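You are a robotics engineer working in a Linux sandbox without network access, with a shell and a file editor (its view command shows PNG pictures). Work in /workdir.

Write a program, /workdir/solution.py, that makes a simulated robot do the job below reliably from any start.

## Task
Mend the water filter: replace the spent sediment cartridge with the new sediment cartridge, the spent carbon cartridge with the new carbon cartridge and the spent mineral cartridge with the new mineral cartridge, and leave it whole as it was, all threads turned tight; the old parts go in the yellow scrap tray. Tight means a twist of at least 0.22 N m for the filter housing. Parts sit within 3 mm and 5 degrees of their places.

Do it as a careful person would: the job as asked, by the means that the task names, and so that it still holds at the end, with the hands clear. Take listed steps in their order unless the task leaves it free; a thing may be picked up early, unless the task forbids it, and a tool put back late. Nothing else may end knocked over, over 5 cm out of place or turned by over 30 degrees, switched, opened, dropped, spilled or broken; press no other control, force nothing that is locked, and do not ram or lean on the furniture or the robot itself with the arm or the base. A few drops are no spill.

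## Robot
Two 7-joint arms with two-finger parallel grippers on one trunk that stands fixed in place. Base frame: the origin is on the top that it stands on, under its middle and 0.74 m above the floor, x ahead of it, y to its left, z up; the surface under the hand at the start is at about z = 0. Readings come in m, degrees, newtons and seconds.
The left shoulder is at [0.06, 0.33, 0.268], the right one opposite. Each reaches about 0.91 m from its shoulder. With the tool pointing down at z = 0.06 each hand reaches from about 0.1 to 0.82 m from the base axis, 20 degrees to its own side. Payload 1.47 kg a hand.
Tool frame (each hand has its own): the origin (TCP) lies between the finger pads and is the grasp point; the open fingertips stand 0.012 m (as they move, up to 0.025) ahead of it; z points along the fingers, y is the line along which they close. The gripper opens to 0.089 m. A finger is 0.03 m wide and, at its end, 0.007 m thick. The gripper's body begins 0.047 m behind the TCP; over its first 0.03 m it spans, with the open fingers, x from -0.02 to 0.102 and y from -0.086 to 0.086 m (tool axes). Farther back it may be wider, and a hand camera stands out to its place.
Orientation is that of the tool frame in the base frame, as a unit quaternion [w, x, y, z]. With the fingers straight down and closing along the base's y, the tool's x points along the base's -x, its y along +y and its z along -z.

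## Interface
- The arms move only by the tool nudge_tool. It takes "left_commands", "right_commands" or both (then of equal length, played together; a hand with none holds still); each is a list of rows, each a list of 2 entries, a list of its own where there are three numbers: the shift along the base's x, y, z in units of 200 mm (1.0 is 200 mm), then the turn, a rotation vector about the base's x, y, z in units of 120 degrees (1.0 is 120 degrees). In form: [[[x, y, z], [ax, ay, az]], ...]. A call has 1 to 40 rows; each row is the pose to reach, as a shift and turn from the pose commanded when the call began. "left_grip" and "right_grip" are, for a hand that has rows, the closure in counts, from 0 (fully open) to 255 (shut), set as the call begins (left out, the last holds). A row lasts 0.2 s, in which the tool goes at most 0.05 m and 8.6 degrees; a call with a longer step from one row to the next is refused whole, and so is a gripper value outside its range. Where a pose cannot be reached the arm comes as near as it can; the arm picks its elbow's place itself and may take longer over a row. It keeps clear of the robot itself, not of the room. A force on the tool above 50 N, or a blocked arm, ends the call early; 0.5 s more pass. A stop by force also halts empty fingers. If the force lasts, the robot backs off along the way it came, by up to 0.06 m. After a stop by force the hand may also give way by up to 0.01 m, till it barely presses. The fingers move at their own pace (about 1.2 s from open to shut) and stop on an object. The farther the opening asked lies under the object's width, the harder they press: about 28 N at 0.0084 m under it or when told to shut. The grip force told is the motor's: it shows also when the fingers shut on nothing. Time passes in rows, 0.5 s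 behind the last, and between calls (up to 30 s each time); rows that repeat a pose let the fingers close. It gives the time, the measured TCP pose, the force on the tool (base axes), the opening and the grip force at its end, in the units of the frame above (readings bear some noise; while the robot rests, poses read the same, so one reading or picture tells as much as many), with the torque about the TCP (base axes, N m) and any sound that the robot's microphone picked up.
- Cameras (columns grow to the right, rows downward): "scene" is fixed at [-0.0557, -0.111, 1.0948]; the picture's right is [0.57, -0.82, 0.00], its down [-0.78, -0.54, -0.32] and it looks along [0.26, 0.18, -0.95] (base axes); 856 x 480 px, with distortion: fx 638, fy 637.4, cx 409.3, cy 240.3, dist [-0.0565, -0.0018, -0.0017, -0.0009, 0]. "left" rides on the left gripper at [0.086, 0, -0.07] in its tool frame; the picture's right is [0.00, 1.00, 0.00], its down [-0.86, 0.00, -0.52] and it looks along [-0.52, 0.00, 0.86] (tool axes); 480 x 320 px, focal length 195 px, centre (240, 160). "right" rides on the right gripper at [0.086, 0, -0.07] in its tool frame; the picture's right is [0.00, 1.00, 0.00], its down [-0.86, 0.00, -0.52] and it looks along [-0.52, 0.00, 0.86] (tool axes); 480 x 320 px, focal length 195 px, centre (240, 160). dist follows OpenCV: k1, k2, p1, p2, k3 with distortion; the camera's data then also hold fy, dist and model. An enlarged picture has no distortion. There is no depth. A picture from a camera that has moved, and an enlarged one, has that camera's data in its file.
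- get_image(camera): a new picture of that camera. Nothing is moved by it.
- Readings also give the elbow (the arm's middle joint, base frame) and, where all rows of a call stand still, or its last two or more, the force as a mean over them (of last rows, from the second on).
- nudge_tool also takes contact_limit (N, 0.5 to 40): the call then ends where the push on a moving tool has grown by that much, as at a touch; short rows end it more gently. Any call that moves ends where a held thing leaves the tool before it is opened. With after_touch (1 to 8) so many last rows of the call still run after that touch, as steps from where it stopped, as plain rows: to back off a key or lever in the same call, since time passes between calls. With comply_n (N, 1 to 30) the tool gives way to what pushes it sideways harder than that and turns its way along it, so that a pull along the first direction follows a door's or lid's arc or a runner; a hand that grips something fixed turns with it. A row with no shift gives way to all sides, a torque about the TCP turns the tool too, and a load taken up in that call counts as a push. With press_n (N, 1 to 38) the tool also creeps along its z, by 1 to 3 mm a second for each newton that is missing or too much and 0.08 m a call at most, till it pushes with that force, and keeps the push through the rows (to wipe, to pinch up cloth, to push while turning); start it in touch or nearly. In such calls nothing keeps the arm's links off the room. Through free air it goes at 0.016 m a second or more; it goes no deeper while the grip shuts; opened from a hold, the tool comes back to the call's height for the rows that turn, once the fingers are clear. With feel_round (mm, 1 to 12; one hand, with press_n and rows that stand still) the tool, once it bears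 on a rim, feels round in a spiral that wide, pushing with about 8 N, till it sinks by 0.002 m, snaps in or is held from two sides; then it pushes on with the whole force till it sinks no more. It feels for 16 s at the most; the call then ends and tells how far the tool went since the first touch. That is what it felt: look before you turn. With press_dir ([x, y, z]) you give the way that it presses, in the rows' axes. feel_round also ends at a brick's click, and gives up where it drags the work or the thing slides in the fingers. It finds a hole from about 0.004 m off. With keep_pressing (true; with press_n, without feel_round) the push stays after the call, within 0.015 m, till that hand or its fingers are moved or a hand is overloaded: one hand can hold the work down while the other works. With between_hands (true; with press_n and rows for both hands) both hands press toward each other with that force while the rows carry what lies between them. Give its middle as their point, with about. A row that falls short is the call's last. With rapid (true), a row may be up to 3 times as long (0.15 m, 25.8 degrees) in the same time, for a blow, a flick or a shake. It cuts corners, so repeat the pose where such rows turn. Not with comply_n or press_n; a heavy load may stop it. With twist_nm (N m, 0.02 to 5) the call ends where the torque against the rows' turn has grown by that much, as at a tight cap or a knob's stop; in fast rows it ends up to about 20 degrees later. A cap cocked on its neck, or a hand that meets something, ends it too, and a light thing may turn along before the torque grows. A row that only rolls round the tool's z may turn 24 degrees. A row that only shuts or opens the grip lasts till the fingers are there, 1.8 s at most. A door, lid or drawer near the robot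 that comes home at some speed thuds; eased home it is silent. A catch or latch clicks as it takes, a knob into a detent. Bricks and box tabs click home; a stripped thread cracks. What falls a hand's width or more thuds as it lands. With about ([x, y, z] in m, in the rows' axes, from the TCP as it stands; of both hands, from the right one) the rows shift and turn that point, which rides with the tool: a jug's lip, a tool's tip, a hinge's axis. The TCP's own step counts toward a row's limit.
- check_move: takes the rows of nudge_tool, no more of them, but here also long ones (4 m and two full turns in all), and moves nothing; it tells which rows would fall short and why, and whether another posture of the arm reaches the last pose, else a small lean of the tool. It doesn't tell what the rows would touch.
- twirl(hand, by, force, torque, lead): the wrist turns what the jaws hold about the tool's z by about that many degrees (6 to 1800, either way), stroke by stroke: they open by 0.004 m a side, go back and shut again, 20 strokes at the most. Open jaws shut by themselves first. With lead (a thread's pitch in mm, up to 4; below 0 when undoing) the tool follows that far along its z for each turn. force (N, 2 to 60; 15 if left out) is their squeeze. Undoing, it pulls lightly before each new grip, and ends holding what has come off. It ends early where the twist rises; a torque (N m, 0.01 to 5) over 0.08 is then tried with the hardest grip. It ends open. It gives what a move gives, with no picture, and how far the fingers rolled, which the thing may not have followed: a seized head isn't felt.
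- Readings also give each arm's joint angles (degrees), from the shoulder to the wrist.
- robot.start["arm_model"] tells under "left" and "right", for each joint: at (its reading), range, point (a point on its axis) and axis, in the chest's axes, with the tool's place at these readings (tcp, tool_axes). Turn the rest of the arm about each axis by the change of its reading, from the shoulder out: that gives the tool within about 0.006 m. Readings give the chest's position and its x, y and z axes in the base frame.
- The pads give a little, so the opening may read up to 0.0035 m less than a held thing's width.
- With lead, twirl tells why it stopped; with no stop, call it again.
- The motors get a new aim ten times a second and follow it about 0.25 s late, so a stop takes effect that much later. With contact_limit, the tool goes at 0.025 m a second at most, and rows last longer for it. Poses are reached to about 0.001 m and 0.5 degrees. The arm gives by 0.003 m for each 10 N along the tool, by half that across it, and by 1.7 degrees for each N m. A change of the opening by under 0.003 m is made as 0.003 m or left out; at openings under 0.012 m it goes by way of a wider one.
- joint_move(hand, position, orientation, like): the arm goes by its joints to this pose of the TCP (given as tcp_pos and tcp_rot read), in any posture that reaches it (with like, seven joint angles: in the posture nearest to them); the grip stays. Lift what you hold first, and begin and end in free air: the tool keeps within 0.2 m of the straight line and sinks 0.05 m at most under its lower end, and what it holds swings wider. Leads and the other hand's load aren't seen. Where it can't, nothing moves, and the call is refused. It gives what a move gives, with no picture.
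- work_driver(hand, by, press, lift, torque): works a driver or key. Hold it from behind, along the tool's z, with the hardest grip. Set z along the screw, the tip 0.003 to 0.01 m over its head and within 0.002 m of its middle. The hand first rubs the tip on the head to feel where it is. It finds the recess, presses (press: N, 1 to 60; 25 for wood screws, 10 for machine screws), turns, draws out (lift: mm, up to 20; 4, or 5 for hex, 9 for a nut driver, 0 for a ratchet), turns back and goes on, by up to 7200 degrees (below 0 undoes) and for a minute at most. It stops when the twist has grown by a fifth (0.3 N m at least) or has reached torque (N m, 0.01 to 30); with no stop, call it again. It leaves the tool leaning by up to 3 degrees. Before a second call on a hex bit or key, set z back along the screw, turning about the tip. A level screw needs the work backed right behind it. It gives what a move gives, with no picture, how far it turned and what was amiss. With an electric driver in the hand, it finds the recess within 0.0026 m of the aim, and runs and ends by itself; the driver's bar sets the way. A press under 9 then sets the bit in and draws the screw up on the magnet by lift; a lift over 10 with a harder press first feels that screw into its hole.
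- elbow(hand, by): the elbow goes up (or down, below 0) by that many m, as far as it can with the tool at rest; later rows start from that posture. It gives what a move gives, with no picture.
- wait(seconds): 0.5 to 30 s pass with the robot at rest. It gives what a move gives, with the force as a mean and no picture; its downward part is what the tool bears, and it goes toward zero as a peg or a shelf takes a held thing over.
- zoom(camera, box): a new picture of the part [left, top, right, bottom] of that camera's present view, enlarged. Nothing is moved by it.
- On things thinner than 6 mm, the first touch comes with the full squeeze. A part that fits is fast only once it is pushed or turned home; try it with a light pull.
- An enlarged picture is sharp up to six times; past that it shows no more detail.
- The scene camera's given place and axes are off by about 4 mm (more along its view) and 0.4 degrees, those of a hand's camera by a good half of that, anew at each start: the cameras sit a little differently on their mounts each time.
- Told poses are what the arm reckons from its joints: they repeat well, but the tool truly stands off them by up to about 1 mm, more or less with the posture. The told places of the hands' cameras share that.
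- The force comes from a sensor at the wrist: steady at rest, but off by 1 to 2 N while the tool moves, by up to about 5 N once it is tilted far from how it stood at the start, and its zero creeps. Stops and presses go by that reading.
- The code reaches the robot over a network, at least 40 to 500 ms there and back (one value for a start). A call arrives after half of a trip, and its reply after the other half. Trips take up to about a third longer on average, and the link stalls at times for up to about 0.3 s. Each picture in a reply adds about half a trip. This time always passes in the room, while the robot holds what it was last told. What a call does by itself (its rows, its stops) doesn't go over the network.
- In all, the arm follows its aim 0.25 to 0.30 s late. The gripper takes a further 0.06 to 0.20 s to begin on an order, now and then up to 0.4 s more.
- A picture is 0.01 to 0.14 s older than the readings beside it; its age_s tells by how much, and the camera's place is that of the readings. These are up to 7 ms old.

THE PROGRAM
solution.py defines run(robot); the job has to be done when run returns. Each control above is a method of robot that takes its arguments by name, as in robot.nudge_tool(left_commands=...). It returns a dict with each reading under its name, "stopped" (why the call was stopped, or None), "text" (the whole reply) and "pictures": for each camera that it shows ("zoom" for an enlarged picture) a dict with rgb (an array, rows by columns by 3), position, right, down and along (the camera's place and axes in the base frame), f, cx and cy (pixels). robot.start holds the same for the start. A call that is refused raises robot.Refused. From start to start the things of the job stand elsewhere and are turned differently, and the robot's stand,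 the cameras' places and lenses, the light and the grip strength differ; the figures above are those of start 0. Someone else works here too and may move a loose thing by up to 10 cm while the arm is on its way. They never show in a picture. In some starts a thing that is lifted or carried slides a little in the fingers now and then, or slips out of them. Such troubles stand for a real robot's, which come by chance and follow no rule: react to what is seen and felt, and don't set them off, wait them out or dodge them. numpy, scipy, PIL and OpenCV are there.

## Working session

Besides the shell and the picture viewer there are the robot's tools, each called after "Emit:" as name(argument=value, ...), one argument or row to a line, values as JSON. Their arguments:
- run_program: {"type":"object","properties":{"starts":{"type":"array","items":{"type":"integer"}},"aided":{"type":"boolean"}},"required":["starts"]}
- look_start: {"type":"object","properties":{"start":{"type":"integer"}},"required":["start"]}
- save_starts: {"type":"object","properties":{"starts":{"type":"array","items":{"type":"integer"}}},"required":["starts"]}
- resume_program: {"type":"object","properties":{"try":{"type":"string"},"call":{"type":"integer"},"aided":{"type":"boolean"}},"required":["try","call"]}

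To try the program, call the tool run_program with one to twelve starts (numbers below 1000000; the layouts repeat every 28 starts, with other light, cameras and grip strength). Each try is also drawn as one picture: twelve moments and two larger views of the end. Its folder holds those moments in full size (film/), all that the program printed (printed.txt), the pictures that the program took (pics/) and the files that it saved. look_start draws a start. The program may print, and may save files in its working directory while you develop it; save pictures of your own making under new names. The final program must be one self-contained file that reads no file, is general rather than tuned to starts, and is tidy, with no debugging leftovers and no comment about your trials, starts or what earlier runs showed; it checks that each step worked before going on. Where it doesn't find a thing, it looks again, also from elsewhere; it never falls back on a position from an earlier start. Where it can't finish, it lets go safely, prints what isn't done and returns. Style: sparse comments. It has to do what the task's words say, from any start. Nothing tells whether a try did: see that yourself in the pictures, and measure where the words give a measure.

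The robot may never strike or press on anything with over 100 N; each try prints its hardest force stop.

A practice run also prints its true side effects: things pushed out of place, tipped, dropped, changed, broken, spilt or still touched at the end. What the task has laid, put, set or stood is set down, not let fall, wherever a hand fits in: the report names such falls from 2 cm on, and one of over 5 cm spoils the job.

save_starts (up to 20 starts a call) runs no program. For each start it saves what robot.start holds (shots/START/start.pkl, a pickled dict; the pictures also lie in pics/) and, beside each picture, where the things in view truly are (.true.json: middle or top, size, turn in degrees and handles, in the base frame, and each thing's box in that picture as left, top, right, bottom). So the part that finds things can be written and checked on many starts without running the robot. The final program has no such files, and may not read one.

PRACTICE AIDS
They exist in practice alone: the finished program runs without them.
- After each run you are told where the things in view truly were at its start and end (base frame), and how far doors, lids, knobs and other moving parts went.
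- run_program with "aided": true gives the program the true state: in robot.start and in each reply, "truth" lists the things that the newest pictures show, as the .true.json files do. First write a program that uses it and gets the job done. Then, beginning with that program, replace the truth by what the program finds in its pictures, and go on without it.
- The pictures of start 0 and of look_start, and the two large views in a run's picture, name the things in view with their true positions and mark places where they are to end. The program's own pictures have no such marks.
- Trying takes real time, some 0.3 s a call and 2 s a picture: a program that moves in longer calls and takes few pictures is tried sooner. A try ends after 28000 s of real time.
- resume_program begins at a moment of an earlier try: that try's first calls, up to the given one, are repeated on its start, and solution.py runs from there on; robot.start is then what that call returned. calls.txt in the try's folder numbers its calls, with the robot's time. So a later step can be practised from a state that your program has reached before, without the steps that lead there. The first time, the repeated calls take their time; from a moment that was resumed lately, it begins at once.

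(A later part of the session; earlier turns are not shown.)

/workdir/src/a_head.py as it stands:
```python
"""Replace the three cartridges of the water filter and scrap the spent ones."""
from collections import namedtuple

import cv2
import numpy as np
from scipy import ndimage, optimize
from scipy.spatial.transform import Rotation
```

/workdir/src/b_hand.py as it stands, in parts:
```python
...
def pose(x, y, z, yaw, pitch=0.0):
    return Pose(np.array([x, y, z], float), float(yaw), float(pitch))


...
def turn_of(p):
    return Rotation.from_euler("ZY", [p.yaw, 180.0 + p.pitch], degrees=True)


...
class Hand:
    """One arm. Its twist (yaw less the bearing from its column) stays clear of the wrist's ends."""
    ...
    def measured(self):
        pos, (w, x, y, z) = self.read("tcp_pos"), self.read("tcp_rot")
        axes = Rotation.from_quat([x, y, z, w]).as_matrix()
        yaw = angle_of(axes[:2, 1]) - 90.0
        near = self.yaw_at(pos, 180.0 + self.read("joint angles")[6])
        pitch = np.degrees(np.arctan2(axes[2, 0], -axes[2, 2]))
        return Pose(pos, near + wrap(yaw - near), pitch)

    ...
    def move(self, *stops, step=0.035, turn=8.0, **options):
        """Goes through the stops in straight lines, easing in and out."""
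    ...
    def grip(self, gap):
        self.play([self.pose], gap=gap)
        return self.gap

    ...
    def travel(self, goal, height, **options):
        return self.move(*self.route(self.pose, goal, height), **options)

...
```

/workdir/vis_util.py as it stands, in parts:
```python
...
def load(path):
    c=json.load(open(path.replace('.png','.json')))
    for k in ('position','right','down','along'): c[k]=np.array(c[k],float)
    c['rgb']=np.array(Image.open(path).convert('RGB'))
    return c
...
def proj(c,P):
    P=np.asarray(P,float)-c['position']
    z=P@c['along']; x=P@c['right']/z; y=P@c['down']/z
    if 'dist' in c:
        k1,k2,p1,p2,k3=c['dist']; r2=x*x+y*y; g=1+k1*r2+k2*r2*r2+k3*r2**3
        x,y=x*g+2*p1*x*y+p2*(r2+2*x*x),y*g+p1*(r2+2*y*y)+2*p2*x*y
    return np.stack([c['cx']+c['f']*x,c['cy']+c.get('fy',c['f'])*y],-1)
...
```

```bash
cd /workdir && cat vis_util.py exp_lib.py mont.py; cat shots/0/pics/000_scene.true.json | head -c 3000
```

```text
import json, numpy as np, cv2
from PIL import Image
def load(path):
    c=json.load(open(path.replace('.png','.json')))
    for k in ('position','right','down','along'): c[k]=np.array(c[k],float)
    c['rgb']=np.array(Image.open(path).convert('RGB'))
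    return c
def ray(c,u,v):
    if 'dist' in c:
        K=np.array([[c['f'],0,c['cx']],[0,c.get('fy',c['f']),c['cy']],[0,0,1]])
        x,y=cv2.undistortPoints(np.array([[[u,v]]],float),K,np.array(c['dist'],float))[0,0]
    else: x,y=(u-c['cx'])/c['f'],(v-c['cy'])/c['f']
    return c['along']+x*c['right']+y*c['down']
def onz(c,u,v,z):
    d=ray(c,u,v); return c['position']+d*(z-c['position'][2])/d[2]
def proj(c,P):
    P=np.asarray(P,float)-c['position']
    z=P@c['along']; x=P@c['right']/z; y=P@c['down']/z
    if 'dist' in c:
        k1,k2,p1,p2,k3=c['dist']; r2=x*x+y*y; g=1+k1*r2+k2*r2*r2+k3*r2**3
        x,y=x*g+2*p1*x*y+p2*(r2+2*x*x),y*g+p1*(r2+2*y*y)+2*p2*x*y
    return np.stack([c['cx']+c['f']*x,c['cy']+c.get('fy',c['f'])*y],-1)
def tri(obs):
    A=np.zeros((3,3));b=np.zeros(3)
    for c,u,v in obs:
        d=ray(c,u,v);d/=np.linalg.norm(d);M=np.eye(3)-np.outer(d,d);A+=M;b+=M@c['position']
    return np.linalg.solve(A,b)
import numpy as np
from scipy.spatial.transform import Rotation as Rot
np.set_printoptions(precision=4,suppress=True)
def R_of(q): return Rot.from_quat([q[1],q[2],q[3],q[0]])
D=Rot.from_quat([0,1,0,0])
def down(yaw): return Rot.from_euler('z',yaw,degrees=True)*D
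class X:
    def __init__(s,robot): s.r=robot; s.st=robot.start
    def show(s,tag,h):
        r=s.st
        e=(R_of(r[h+'_tcp_rot'])*D.inv()).as_euler('xyz',degrees=True)
        print(f"{tag}: t={r['time_s']} p={r[h+'_tcp_pos']} e={np.round(e,1)} F={r[h+'_wrist_force']} T={r[h+'_ft_torque']} gap={r[h+'_finger_gap']} gf={r[h+'_grasp_force']} q={r[h+'_joint angles']} stop={r['stopped']}")
        known=('left_','right_','time_s','chest','left joints','right joints')
        for l in r['text'].split('\n'):
            if not l.startswith(known): print('     |',l)
    def go(s,h,p=None,R=None,grip=None,step=0.04,hold=0,rstep=8,**kw):
        p0=np.array(s.st[h+'_tcp_pos']); R0=R_of(s.st[h+'_tcp_rot'])
        d=np.zeros(3) if p is None else np.array(p)-p0; rv=np.zeros(3) if R is None else (R*R0.inv()).as_rotvec(degrees=True)
        n=int(max(1,np.ceil(np.linalg.norm(d)/step),np.ceil(np.linalg.norm(rv)/rstep)))
        rows=[[list(d*(i/n)/0.2),list(rv*(i/n)/120)] for i in range(1,n+1)]
        rows+= [rows[-1]]*hold
        if grip is not None: kw[h+'_grip']=grip
        s.st=s.r.nudge_tool(**{h+'_commands':rows},**kw)
        s.show('go',h)
    def call(s,name,h,**kw):
        s.st=getattr(s.r,name)(hand=h,**kw); s.show(name+str(kw),h)
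    def wait(s,h,t=0.5):
        s.st=s.r.wait(seconds=t); s.show('wait',h)
    def truth(s,cam='scene',keys=('housing','cartridge','base')):
        r=s.r.get_image(camera=cam)
        for t in r.get('truth',[]):
            if any(k in t['name'] for k in keys): print('     T',t['name'],t.get('centre'),t.get('yaw'),t.get('tilt'),t.get('foot_top_z'))
        return r
import sys
from PIL import Image, ImageDraw
def mont(out, files, cols=2, w=None):
    ims=[Image.open(f).convert('RGB') for f in files]
    if w: ims=[i.resize((w,int(i.height*w/i.width)),Image.LANCZOS) for i in ims]
    W=max(i.width for i in ims); H=max(i.height for i in ims)
    rows=(len(ims)+cols-1)//cols
    im=Image.new('RGB',(W*cols,H*rows))
    for k,i in enumerate(ims):
        ImageDraw.Draw(i).text((3,3),files[k].split('/')[-1],fill=(255,0,255))
        im.paste(i,((k%cols)*W,(k//cols)*H))
    im.save(out)
if __name__=='__main__':
    mont(sys.argv[1],sys.argv[4:],int(sys.argv[2]),int(sys.argv[3]))
{"time_s": 0.0, "things": [{"name": "new sediment cartridge", "centre": [0.275, 0.272, 0.05], "size": [0.043, 0.041, 0.1], "yaw": 168.0, "tilt": 0, "foot_top_z": [0.0, 0.1], "box": [323, 143, 352, 189]}, {"name": "new carbon cartridge", "centre": [0.204, 0.124, 0.05], "size": [0.043, 0.041, 0.1], "yaw": 22.0, "tilt": 0, "foot_top_z": [0.0, 0.1], "box": [367, 221, 394, 262]}, {"name": "new mineral cartridge", "centre": [0.156, 0.258, 0.05], "size": [0.043, 0.041, 0.1], "yaw": -35.0, "tilt": 0, "foot_top_z": [0.0, 0.1], "box": [286, 199, 319, 242]}, {"name": "filter housing", "centre": [0.32, 0.08, 0.091], "size": [0.058, 0.058, 0.122], "yaw": -90.0, "tilt": 0, "foot_top_z": [0.03, 0.152], "box": [423, 166, 462, 223]}, {"name": "filter housing", "centre": [0.32, -0.02, 0.091], "size": [0.058, 0.058, 0.122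], "yaw": -90.0, "tilt": 0, "foot_top_z": [0.03, 0.152], "box": [470, 198, 514, 254]}, {"name": "filter housing", "centre": [0.32, -0.12, 0.091], "size": [0.058, 0.058, 0.122], "yaw": -90.0, "tilt": 0, "foot_top_z": [0.03, 0.152], "box": [518, 232, 568, 286]}, {"name": "spent sediment cartridge", "centre": [0.32, 0.08, 0.08], "size": [0.043, 0.041, 0.1], "yaw": -90.0, "tilt": 0, "foot_top_z": [0.03, 0.13], "box": [428, 197, 454, 219]}, {"name": "spent carbon cartridge", "centre": [0.32, -0.02, 0.08], "size": [0.043, 0.041, 0.1], "yaw": -90.0, "tilt": 0, "foot_top_z": [0.03, 0.13], "box": [474, 225, 502, 251]}, {"name": "spent mineral cartridge", "centre": [0.32, -0.12, 0.08], "size": [0.043, 0.041, 0.1], "yaw": -90.0, "tilt": 0, "foot_top_z": [0.03, 0.13], "box": [522, 259, 550, 283]}, {"name": "yellow scrap tray", "top": [0.344, -0.37, 0.004], "size": [0.134, 0.214], "yaw": -100.0}, {"name": "water filter leaflet", "centre": [0.575, 0.017, 0.133], "size": [0.42, 0.193, 0.265], "yaw": -104.0, "tilt": 0, "foot_top_z": [0.0, 0.265], "box": [431, -20, 653, 240]}, {"name": "water filter base", "centre": [0.32, -0.04, 0.088], "size": [0.36, 0.11, 0.176], "yaw": -90.0, "tilt": 0, "foot_top_z": [0.0, 0.177], "box": [395, 170, 599, 331]}, {"name": "yellow scrap tray", "centre": [0.344, -0.37, 0.018], "size": [0.14, 0.22, 0.035], "yaw": -100.0, "tilt": 0, "foot_top_z": [0.0, 0.035], "box": [592, 272, 735, 417]}, {"name": "mill top board", "centre": [0.31, 0.39, 0.017], "size": [0.13, 0.13, 0.034], "yaw": -90.0, "tilt": 0, "foot_top_z": [0.0, 0.034], "box": [255, 89, 351, 175]}]}
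```

```bash
cd /workdir && cat runs/009_start1/printed.txt | head -40; python3 - <<'E'
import pickle,numpy as np
from PIL import Image, ImageDraw
d=pickle.load(open('runs/009_start1/survey.pkl','rb'))
W=Image.new('RGB',(480*4,320*4))
for i,s in enumerate(d['shots']):
    im=Image.fromarray(s['rgb']); ImageDraw.Draw(im).text((3,3),f"{s['hand']} {s['tag']} {np.round(s['pose'][0],2)} {s['pose'][1]:.0f}",fill=(255,0,255))
    W.paste(im,((i%4)*480,(i//4)*320))
W.save('pics/sv1.png')
print(d['shots'][0].keys())
E
python3 -c "
import json
print(json.dumps(__import__('pickle').load(open('/workdir/shots/0/start.pkl','rb'))['arm_model'],default=str))"
```

```text
right None [0.39  0.029 0.304] 0 [ 0.1099 -0.293   0.559 ] [  -8.8    3.1   57.6  102.4   -2.7   76.  -130.6] None
right True [ 0.3  -0.36  0.4 ] -187 [-0.03   -0.1529  0.4901] [-56.9 -50.9  24.2 123.   19.4 104.7 -29.1] None
left None [0.38  0.394 0.376] 360 [0.0141 0.2002 0.5318] [-58.9 -35.9  31.8 118.4  18.   93.1 148.8] None
left True [0.3  0.36 0.4 ] 187 [-0.1001  0.308   0.518 ] [ -7.6 -42.9   0.3 124.3   0.2  98.7  -0.2] None
left True [0.3  0.33 0.37] 90 [-0.1     0.4141  0.5049] [ 23.8 -47.2 -13.3 130.2  -9.7  96.2 -76.4] None
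left True [0.3  0.33 0.37] 270 [-0.0879  0.2129  0.4979] [-33.3 -48.9  18.2 129.8  13.7  97.6  70.6] None
left True [0.32 0.06 0.37] 210 [-0.0459  0.2619  0.538 ] [-15.6 -31.3  44.7 112.2  21.5  91.2  55.1] None
left True [0.32 0.06 0.37] 60 [-0.0072  0.328   0.5579] [ 16.4 -21.7  23.4 113.1   8.5  86.9 -82.5] None
left True [0.3  0.36 0.4 ] 187 [-0.0869  0.255   0.516 ] [-24.2 -43.7   9.2 124.    6.3  99.4  -9.4] None
right True [ 0.3  -0.33  0.37] -90 [-0.1001 -0.249   0.5062] [ -23.2  -46.8   13.   130.     9.5   96.3 -103.4] None
right True [ 0.3  -0.33  0.37] -270 [ 0.0541 -0.0679  0.409 ] [-82.4 -70.1  32.6 126.4  34.2 115.7  36.3] None
right True [ 0.32 -0.06  0.37] -210 [-0.033  -0.081   0.4021] [-61.3 -70.   47.1 107.1  53.2 120.5  23.3] None
right True [ 0.32 -0.06  0.37] -60 [-0.063  -0.2049  0.5079] [ -32.1  -41.9   51.   111.    31.6   97.2 -105.3] None
right True [ 0.3  -0.36  0.4 ] -187 [ 0.0139 -0.1151  0.468 ] [-71.3 -56.5  28.6 121.9  25.3 109.3 -38.4] None
left True [0.22  0.23  0.235] 28 [-0.1309  0.4699  0.4491] [  35.9  -62.8   -2.5  160.1   -2.5   82.8 -117. ] None
left True [0.22  0.23  0.235] 148 [-0.1941  0.3039  0.421 ] [ -1.3 -68.5  22.3 158.9  20.6  88.2 -25.2] None
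left True [0.22  0.23  0.235] 268 [-0.1888  0.2059  0.3741] [-20.8 -77.7  31.8 157.4  31.3  97.1  79. ] None
left True [0.3  0.36 0.4 ] 187 [-0.101   0.331   0.5179] [ -0.7 -42.9  -3.7 124.   -2.3  98.8   3.4] None
right True [0.22  0.03  0.235] 6 [-0.0972 -0.252   0.509 ] [ -10.8  -39.6   63.5  128.4   35.9   75.5 -150.4] None
right True [0.22  0.03  0.235] -114 [-0.1469 -0.1749  0.416 ] [-26.3 -64.2  64.3 125.9  54.2  93.4 -45.3] None
right True [0.22  0.03  0.235] -234 [-0.148  -0.1661  0.4029] [-28.  -67.2  63.8 125.6  56.2  96.1  73.1] None
right True [ 0.3  -0.36  0.4 ] -187 [-0.0921 -0.272   0.517 ] [-18.8 -43.2   6.2 124.1   4.3  99.   -6.6] None
dict_keys(['position', 'right', 'down', 'along', 'f', 'cx', 'cy', 'age_s', 'rgb', 'hand', 'tag', 'pose'])
{"left": {"at": [62.96, -24.85, -23.71, 116.26, -9.75, 86.75, -138.18], "range": [[-175.0, 175.0], [-116.0, 118.0], [-175.0, 175.0], [-3.0, 181.0], [-175.0, 175.0], [-95.0, 178.0], [-175.0, 175.0]], "point": [[0.06, 0.33, 0.0], [0.06, 0.33, 0.0], [0.004, 0.4397, 0.2659], [0.0426, 0.4104, 0.2861], [0.3095, 0.1895, 0.3431], [0.3095, 0.1895, 0.3431], [0.3663, 0.1388, 0.2461]], "axis": [[0.0, 0.0, -1.0], [0.8907, 0.4546, 0.0], [0.1911, -0.3744, -0.9074], [0.6497, 0.7412, -0.169], [-0.7444, 0.6654, 0.0563], [0.6664, 0.7456, 0.0002], [-0.0004, 0.0002, 1.0]], "slides": [false, false, false, false, false, false, false], "tcp": [0.3663, 0.1388, 0.0963], "tool_axes": [[-1.0, -0.0005, -0.0004], [-0.0005, 1.0, -0.0002], [0.0004, -0.0002, -1.0]]}, "right": {"at": [84.65, -19.09, -51.79, 119.33, -15.55, 73.32, -141.02], "range": [[-175.0, 175.0], [-116.0, 118.0], [-175.0, 175.0], [-3.0, 181.0], [-175.0, 175.0], [-95.0, 178.0], [-175.0, 175.0]], "point": [[0.06, -0.33, 0.0], [0.06, -0.33, 0.0], [0.0511, -0.4254, 0.2769], [0.095, -0.3987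, 0.2875], [0.3797, -0.1948, 0.2609], [0.3797, -0.1948, 0.2609], [0.4388, -0.147, 0.1639]], "axis": [[0.0, 0.0, 1.0], [-0.9957, 0.0932, 0.0], [-0.0305, -0.3256, 0.945], [-0.5466, 0.797, 0.2569], [0.7445, 0.603, -0.2866], [-0.6294, 0.7771, 0.0001], [0.0003, 0.0004, -1.0]], "slides": [false, false, false, false, false, false, false], "tcp": [0.4388, -0.1469, 0.0142], "tool_axes": [[-1.0, -0.0005, -0.0003], [-0.0005, 1.0, 0.0004], [0.0003, 0.0004, -1.0]]}}
```

View /workdir/pics/sv1.png

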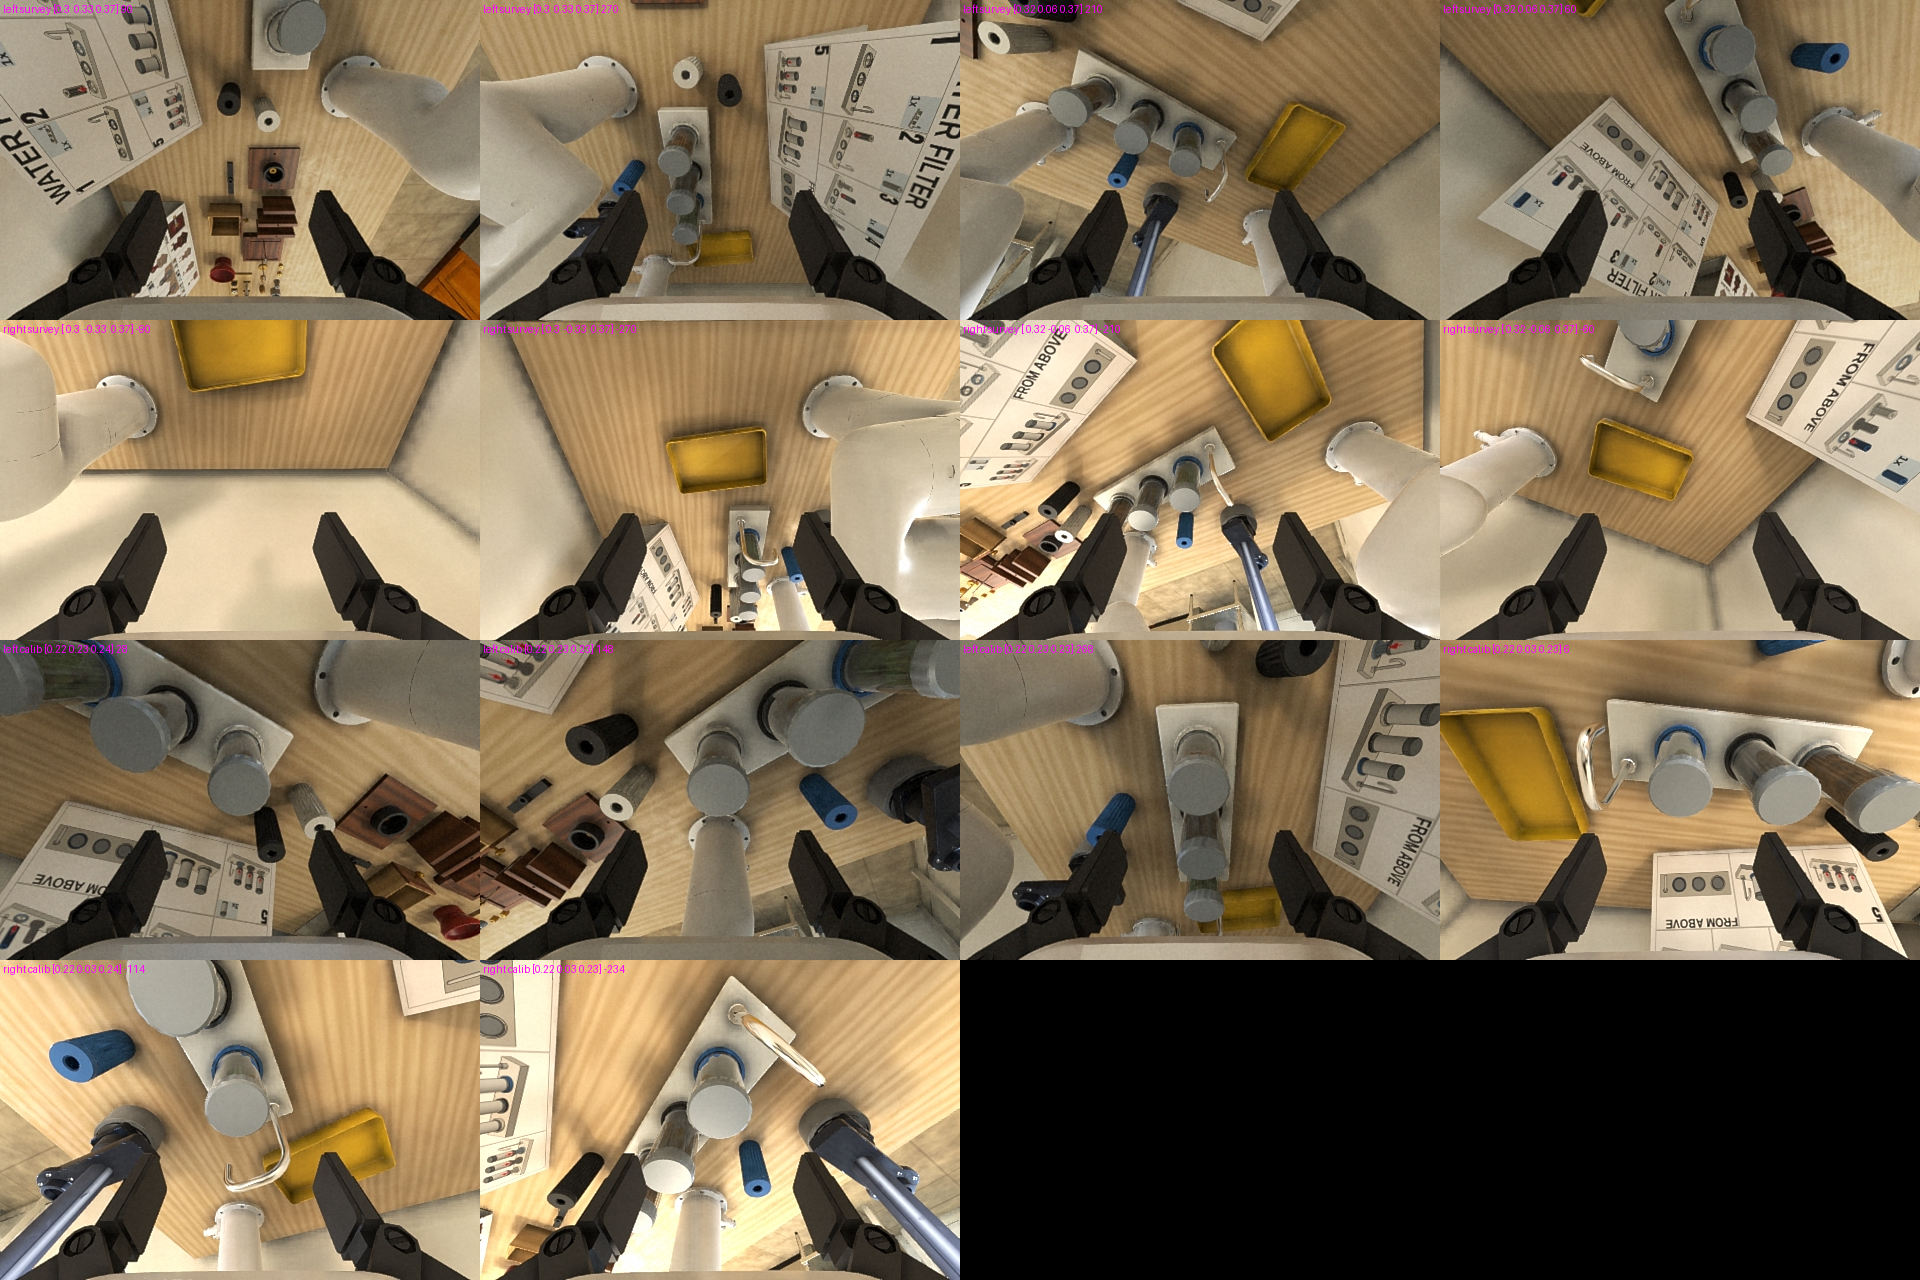

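```bash
cd /workdir && python3 - <<'E'
import pickle,numpy as np,cv2
from PIL import Image
from vis_util import *
d=pickle.load(open('runs/009_start1/survey.pkl','rb'))
S=d['shots']
for s in S:
    for k in ('position','right','down','along'): s[k]=np.array(s[k],float)
def ring(c,r,z): 
    a=np.linspace(0,2*np.pi,40); return np.c_[c[0]+r*np.cos(a),c[1]+r*np.sin(a),np.full(40,z)]
out=[]
for i in (2,6,12,13):
    s=S[i]; im=cv2.resize(s['rgb'],None,fx=2,fy=2,interpolation=cv2.INTER_CUBIC)
    def line(P,col):
        p=proj(s,P)*2; cv2.polylines(im,[p.astype(np.int32)],False,col,1,cv2.LINE_AA)
    line(ring((0,0),0.045,0),(255,0,0)); line(ring((0,0),0.045,0.09),(0,255,0))
    line(np.array([[0,0,0],[0,0,0.2]]),(255,255,0))
    line(np.array([[0.07,0,0.09],[-0.11,0,0.09]]),(0,255,255))
    line(ring((0.06,-0.33),0.063,0),(255,0,255));line(ring((0.06,0.33),0.063,0),(255,0,255))
    line(np.array([[0.25,-0.045,0.03],[0.25,-0.045,0.177],[0.175,-0.045,0.177]]),(255,0,0))
    out.append(im)
Image.fromarray(np.vstack([np.hstack(out[:2]),np.hstack(out[2:])])).save('pics/mast.png')
E
```

```text
(no output)
```

View /workdir/pics/mast.png

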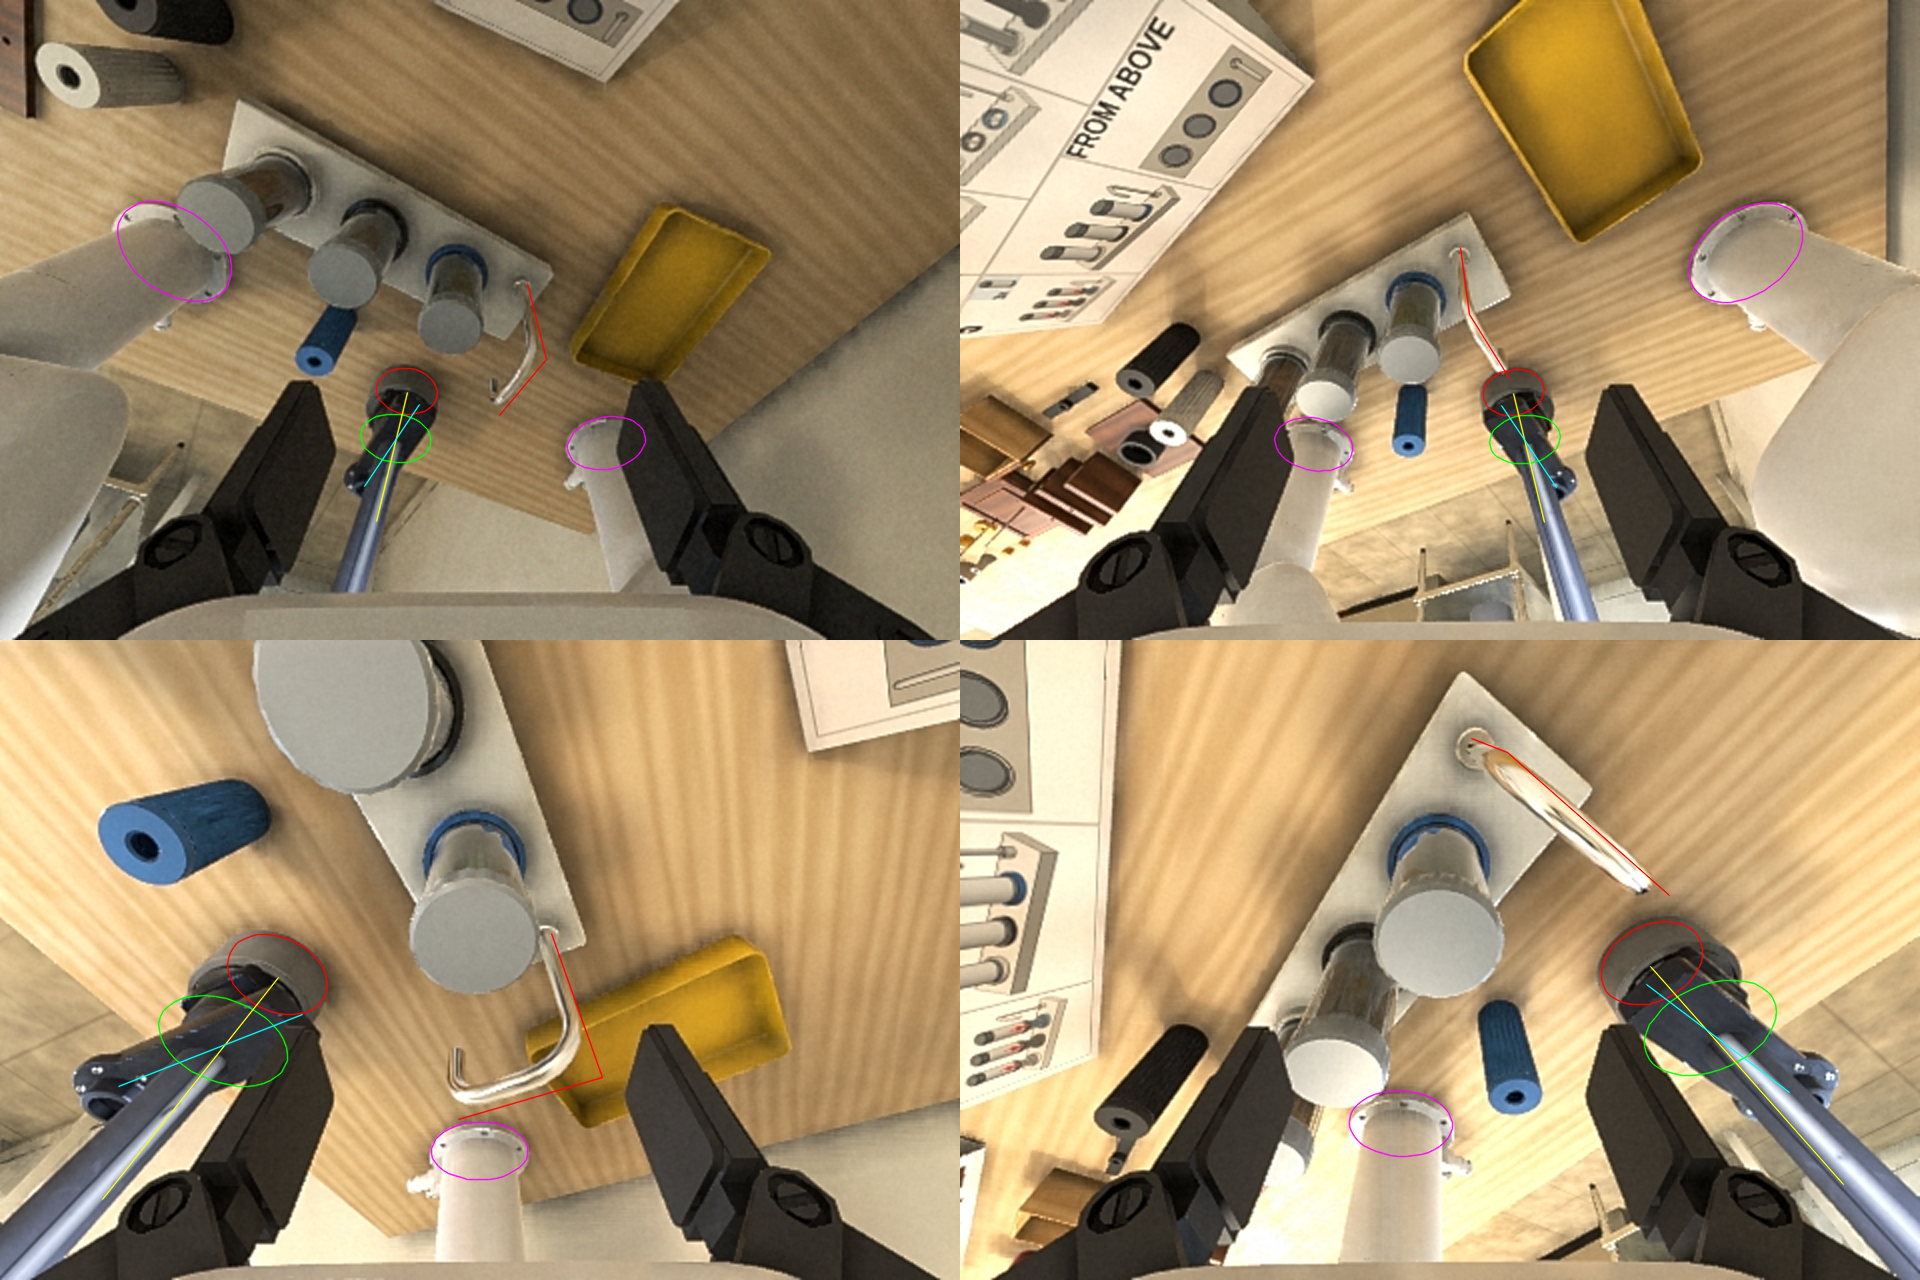

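```bash
cd /workdir && ls runs/008_start20/pics pics data; cat runs/008_start20/calls.txt | cut -c1-200 | head -30; cat runs/008_start20/printed.txt | cut -c1-220 | head
```

```text
data:

pics:
a.png
b.png
m0.png
m12.png
m16.png
m20.png
m24.png
m4.png
m8.png
mast.png
sv1.png

runs/008_start20/pics:
000_left.json
000_left.png
000_right.json
000_right.png
000_scene.json
000_scene.png
002_zoom.json
002_zoom.png
011_zoom.json
011_zoom.png
013_zoom.json
013_zoom.png
1 2.2 s nudge_tool
2 2.3 s zoom
3 3.7 s nudge_tool
4 5.2 s nudge_tool
5 6.4 s nudge_tool
6 7.8 s nudge_tool
7 9.2 s nudge_tool
8 10.6 s nudge_tool
9 10.7 s zoom
10 13.8 s nudge_tool
11 13.8 s zoom
12 15.7 s nudge_tool
13 16.6 s nudge_tool
14 16.6 s check_move
15 16.7 s check_move
16 16.8 s check_move
17 16.8 s check_move
18 16.9 s check_move
19 17.0 s check_move
20 17.1 s check_move
21 17.1 s check_move
22 17.2 s check_move
23 17.2 s check_move
24 17.3 s check_move
25 17.4 s check_move
26 17.5 s check_move
27 17.5 s check_move
28 17.6 s check_move
29 17.7 s check_move
30 17.8 s check_move
go: t=2.2 p=[0.4506, 0.2496, 0.2202] e=[ 0.3 -0.  60.1] F=[-0.1, -0.1, 0.1] T=[0.02, -0.01, 0.0] gap=0.0889 gf=0.1 q=[54.8, -16.9, -40.0, 131.4, -12.2, 62.5, -98.1] stop=None
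go: t=3.7 p=[0.4505, 0.2497, 0.2202] e=[ 0.2  0.  60.1] F=[-0.1, -0.2, 0.1] T=[0.02, -0.02, 0.0] gap=0.0788 gf=0.0 q=[54.8, -16.9, -40.1, 131.5, -12.3, 62.4, -98.2] stop=None
go: t=5.2 p=[0.4505, 0.2497, 0.2202] e=[ 0.2  0.  60.1] F=[-0.1, -0.1, 0.3] T=[0.02, -0.02, 0.0] gap=0.072 gf=0.0 q=[54.8, -16.9, -40.1, 131.5, -12.3, 62.4, -98.2] stop=None
go: t=6.4 p=[0.4505, 0.2497, 0.2202] e=[ 0.2  0.  60.1] F=[0.0, -0.1, 0.3] T=[0.02, 0.0, 0.0] gap=0.0648 gf=0.0 q=[54.8, -16.9, -40.1, 131.5, -12.3, 62.4, -98.2] stop=None
go: t=7.8 p=[0.4505, 0.2497, 0.2202] e=[ 0.2  0.  60.1] F=[-0.3, 0.0, 0.1] T=[0.01, -0.04, 0.0] gap=0.058 gf=0.0 q=[54.8, -16.9, -40.1, 131.5, -12.3, 62.4, -98.2] stop=None
go: t=9.2 p=[0.4505, 0.2497, 0.2202] e=[ 0.2  0.  60.1] F=[-0.2, -0.1, 0.2] T=[0.01, -0.02, 0.0] gap=0.0468 gf=0.0 q=[54.8, -16.9, -40.1, 131.5, -12.3, 62.4, -98.2] stop=None
go: t=10.6 p=[0.4505, 0.2497, 0.2202] e=[ 0.2  0.  60.1] F=[-0.2, 0.0, 0.2] T=[-0.01, -0.03, 0.0] gap=0.0328 gf=0.0 q=[54.8, -16.9, -40.1, 131.5, -12.3, 62.4, -98.2] stop=None
go: t=13.8 p=[0.4495, 0.25, 0.2199] e=[ -0.1  -0.1 149.9] F=[-0.1, -0.1, -0.1] T=[0.02, -0.01, 0.0] gap=0.068 gf=0.1 q=[42.4, -15.0, -28.7, 132.0, -8.3, 61.6, -11.6] stop=None
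go: t=15.7 p=[0.3795, 0.3305, 0.3604] e=[ -0.    0.2 179.9] F=[-0.6, -0.4, 0.3] T=[0.06, -0.07, 0.0] gap=0.068 gf=0.1 q=[31.7, -33.8, -22.1, 123.1, -12.1, 88.5, 13.1] stop=None
refused row 1 steps farther than a row can; nothing moved
```

```bash
cd /workdir && cat > src/dev_profile.py <<'E'

import pickle
def run(robot):
    L,R=Hand(robot,'left'),Hand(robot,'right')
    L.travel(pose(0.30,0.10,0.30,90),0.36)
    R.travel(pose(0.30,-0.22,0.36,-200),0.36)
    q=turn_of(pose(0,0,0,90,-59)).as_quat()
    r=robot.joint_move(hand='right',position=[0.30,-0.10,0.38],orientation=[q[3],q[0],q[1],q[2]])
    print(r['text'])
    shots=[]
    for g in (0.0889,0.068,0.057,0.043):
        L.grip(g)
        p=dict(robot.zoom(camera='right',box=[120,80,360,240])['pictures']['zoom']); p['gap']=L.gap; p['pose']=tuple(L.measured()); shots.append(p)
    L.move(pose(0.30,0.10,0.30,180))
    p=dict(robot.zoom(camera='right',box=[120,80,360,240])['pictures']['zoom']); p['gap']=L.gap; p['pose']=tuple(L.measured()); shots.append(p)
    p=dict(robot.get_image(camera='right')['pictures']['right']); p['gap']=L.gap; p['pose']=tuple(L.measured()); shots.append(p)
    pickle.dump(shots,open('prof.pkl','wb'))
E
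cat src/a_head.py src/b_hand.py src/dev_profile.py > solution.py
```

```text
(no output)
```

Emit:
run_program(
  starts=[2],
  aided=true,
)

```text
start 2: the program ran to its end; ended at 25 s after 14 calls; force stops 0; side effects: none; picture: runs/010_start2/film.png
truly, at the start (base frame, m): new sediment cartridge middle [0.325, -0.009, 0.05], turned 114.0 degrees; new carbon cartridge middle [0.139, 0.017, 0.05], turned -46.0 degrees; new mineral cartridge middle [0.193, -0.315, 0.05], turned -34.0 degrees; filter housing middle [0.32, -0.12, 0.091], turned -90.0 degrees; filter housing middle [0.32, -0.22, 0.091], turned -90.0 degrees; filter housing middle [0.32, -0.32, 0.091], turned -90.0 degrees; spent sediment cartridge middle [0.32, -0.12, 0.08], turned -90.0 degrees; spent carbon cartridge middle [0.32, -0.22, 0.08], turned -90.0 degrees; spent mineral cartridge middle [0.32, -0.32, 0.08], turned -90.0 degrees; yellow scrap tray middle [0.244, -0.517, 0.018], turned -88.0 degrees; water filter base middle [0.32, -0.24, 0.088], turned -90.0 degrees; water filter leaflet middle [0.632, -0.237, 0.133], turned -84.0 degrees; spindle bridge middle [0.425, 0.22, 0.01], turned -90.0 degrees; mill top board middle [0.31, 0.19, 0.017], turned -90.0 degrees
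truly, at the end (base frame, m): new sediment cartridge middle [0.325, -0.009, 0.05], turned 114.0 degrees; new carbon cartridge middle [0.139, 0.017, 0.05], turned -46.0 degrees; new mineral cartridge middle [0.193, -0.315, 0.05], turned -34.0 degrees; filter housing middle [0.32, -0.12, 0.091], turned -90.0 degrees; filter housing middle [0.32, -0.22, 0.091], turned -90.0 degrees; filter housing middle [0.32, -0.32, 0.091], turned -90.0 degrees; spent sediment cartridge middle [0.32, -0.12, 0.08], turned -90.0 degrees; spent carbon cartridge middle [0.32, -0.22, 0.08], turned -90.0 degrees; spent mineral cartridge middle [0.32, -0.32, 0.08], turned -90.0 degrees; yellow scrap tray top [0.244, -0.517, 0.004], turned -88.0 degrees; mill top board middle [0.31, 0.19, 0.017], turned -90.0 degrees; mill back wall middle [0.29, 0.295, 0.031], turned 0.0 degrees; spindle bridge middle [0.425, 0.22, 0.01], turned -90.0 degrees; mill side wall middle [0.29, 0.345, 0.031], turned -90.0 degrees; water filter base middle [0.32, -0.24, 0.088], turned -90.0 degrees; mill side wall middle [0.29, 0.395, 0.031], turned -90.0 degrees
time_s: 11.7
left_tcp_pos: [0.3002, 0.0999, 0.3002]
left_tcp_rot: [0.0, -0.706, 0.708, 0.0]
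left_wrist_force: [-0.1, -0.4, 0.2]
left_ft_torque: [0.05, -0.02, 0.0]
left_finger_gap: 0.0887
left_grasp_force: 0.0
left_joint angles: [27.3, -29.6, 13.0, 131.8, 6.6, 77.1, -52.8]
left_elbow: [-0.034, 0.365, 0.5481]
right_tcp_pos: [0.3003, -0.1001, 0.38]
right_tcp_rot: [-0.346, 0.617, -0.615, -0.349]
right_wrist_force: [0.5, 0.6, 0.0]
right_ft_torque: [-0.06, 0.04, 0.05]
right_finger_gap: 0.0887
right_grasp_force: 0.1
right_joint angles: [0.5, -48.4, 4.3, 148.6, 62.8, 82.6, 82.5]
right_elbow: [-0.124, -0.3279, 0.5018]
chest position: [0.0001, 0.0001, 0.268]
chest axes: [[1.0, 0.0, 0.0], [0.0, 1.0, 0.0], [0.0, 0.0, 1.0]]
head pan, tilt: [-36.1, 65.3]
```

```bash
cd /workdir && python3 - <<'E'
import pickle,numpy as np,cv2
from PIL import Image
from vis_util import *
S=pickle.load(open('runs/010_start2/prof.pkl','rb'))
out=[]
for s in S:
    for k in ('position','right','down','along'): s[k]=np.array(s[k],float)
    p=s['pose'][0]
    xs=np.arange(-0.13,0.13,0.0005); zs=np.arange(0.2,-0.04,-0.0005)
    X,Z=np.meshgrid(xs,zs)
    P=np.stack([p[0]+X,np.full_like(X,p[1]),p[2]+Z],-1)
    uv=proj(s,P).astype(np.float32)
    im=cv2.remap(s['rgb'],uv[...,0]-0.5,uv[...,1]-0.5,cv2.INTER_LINEAR)
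    im=np.clip((im/255.)**0.6*255,0,255).astype(np.uint8).copy()
    for x in np.arange(-0.12,0.121,0.02):
        c=int((x+0.13)/0.0005); cv2.line(im,(c,0),(c,479),(0,255,0) if abs(x)>1e-6 else (255,0,0),1)
    for z in np.arange(-0.02,0.2,0.02):
        r=int((0.2-z)/0.0005); cv2.line(im,(0,r),(519,r),(0,255,0) if abs(z)>1e-6 else (255,0,0),1)
    cv2.putText(im,str(s['gap']),(5,15),0,0.5,(255,0,255))
    out.append(im)
Image.fromarray(np.vstack([np.hstack(out[:3]),np.hstack(out[3:])])).save('pics/prof.png')
E
```

```text
(no output)
```

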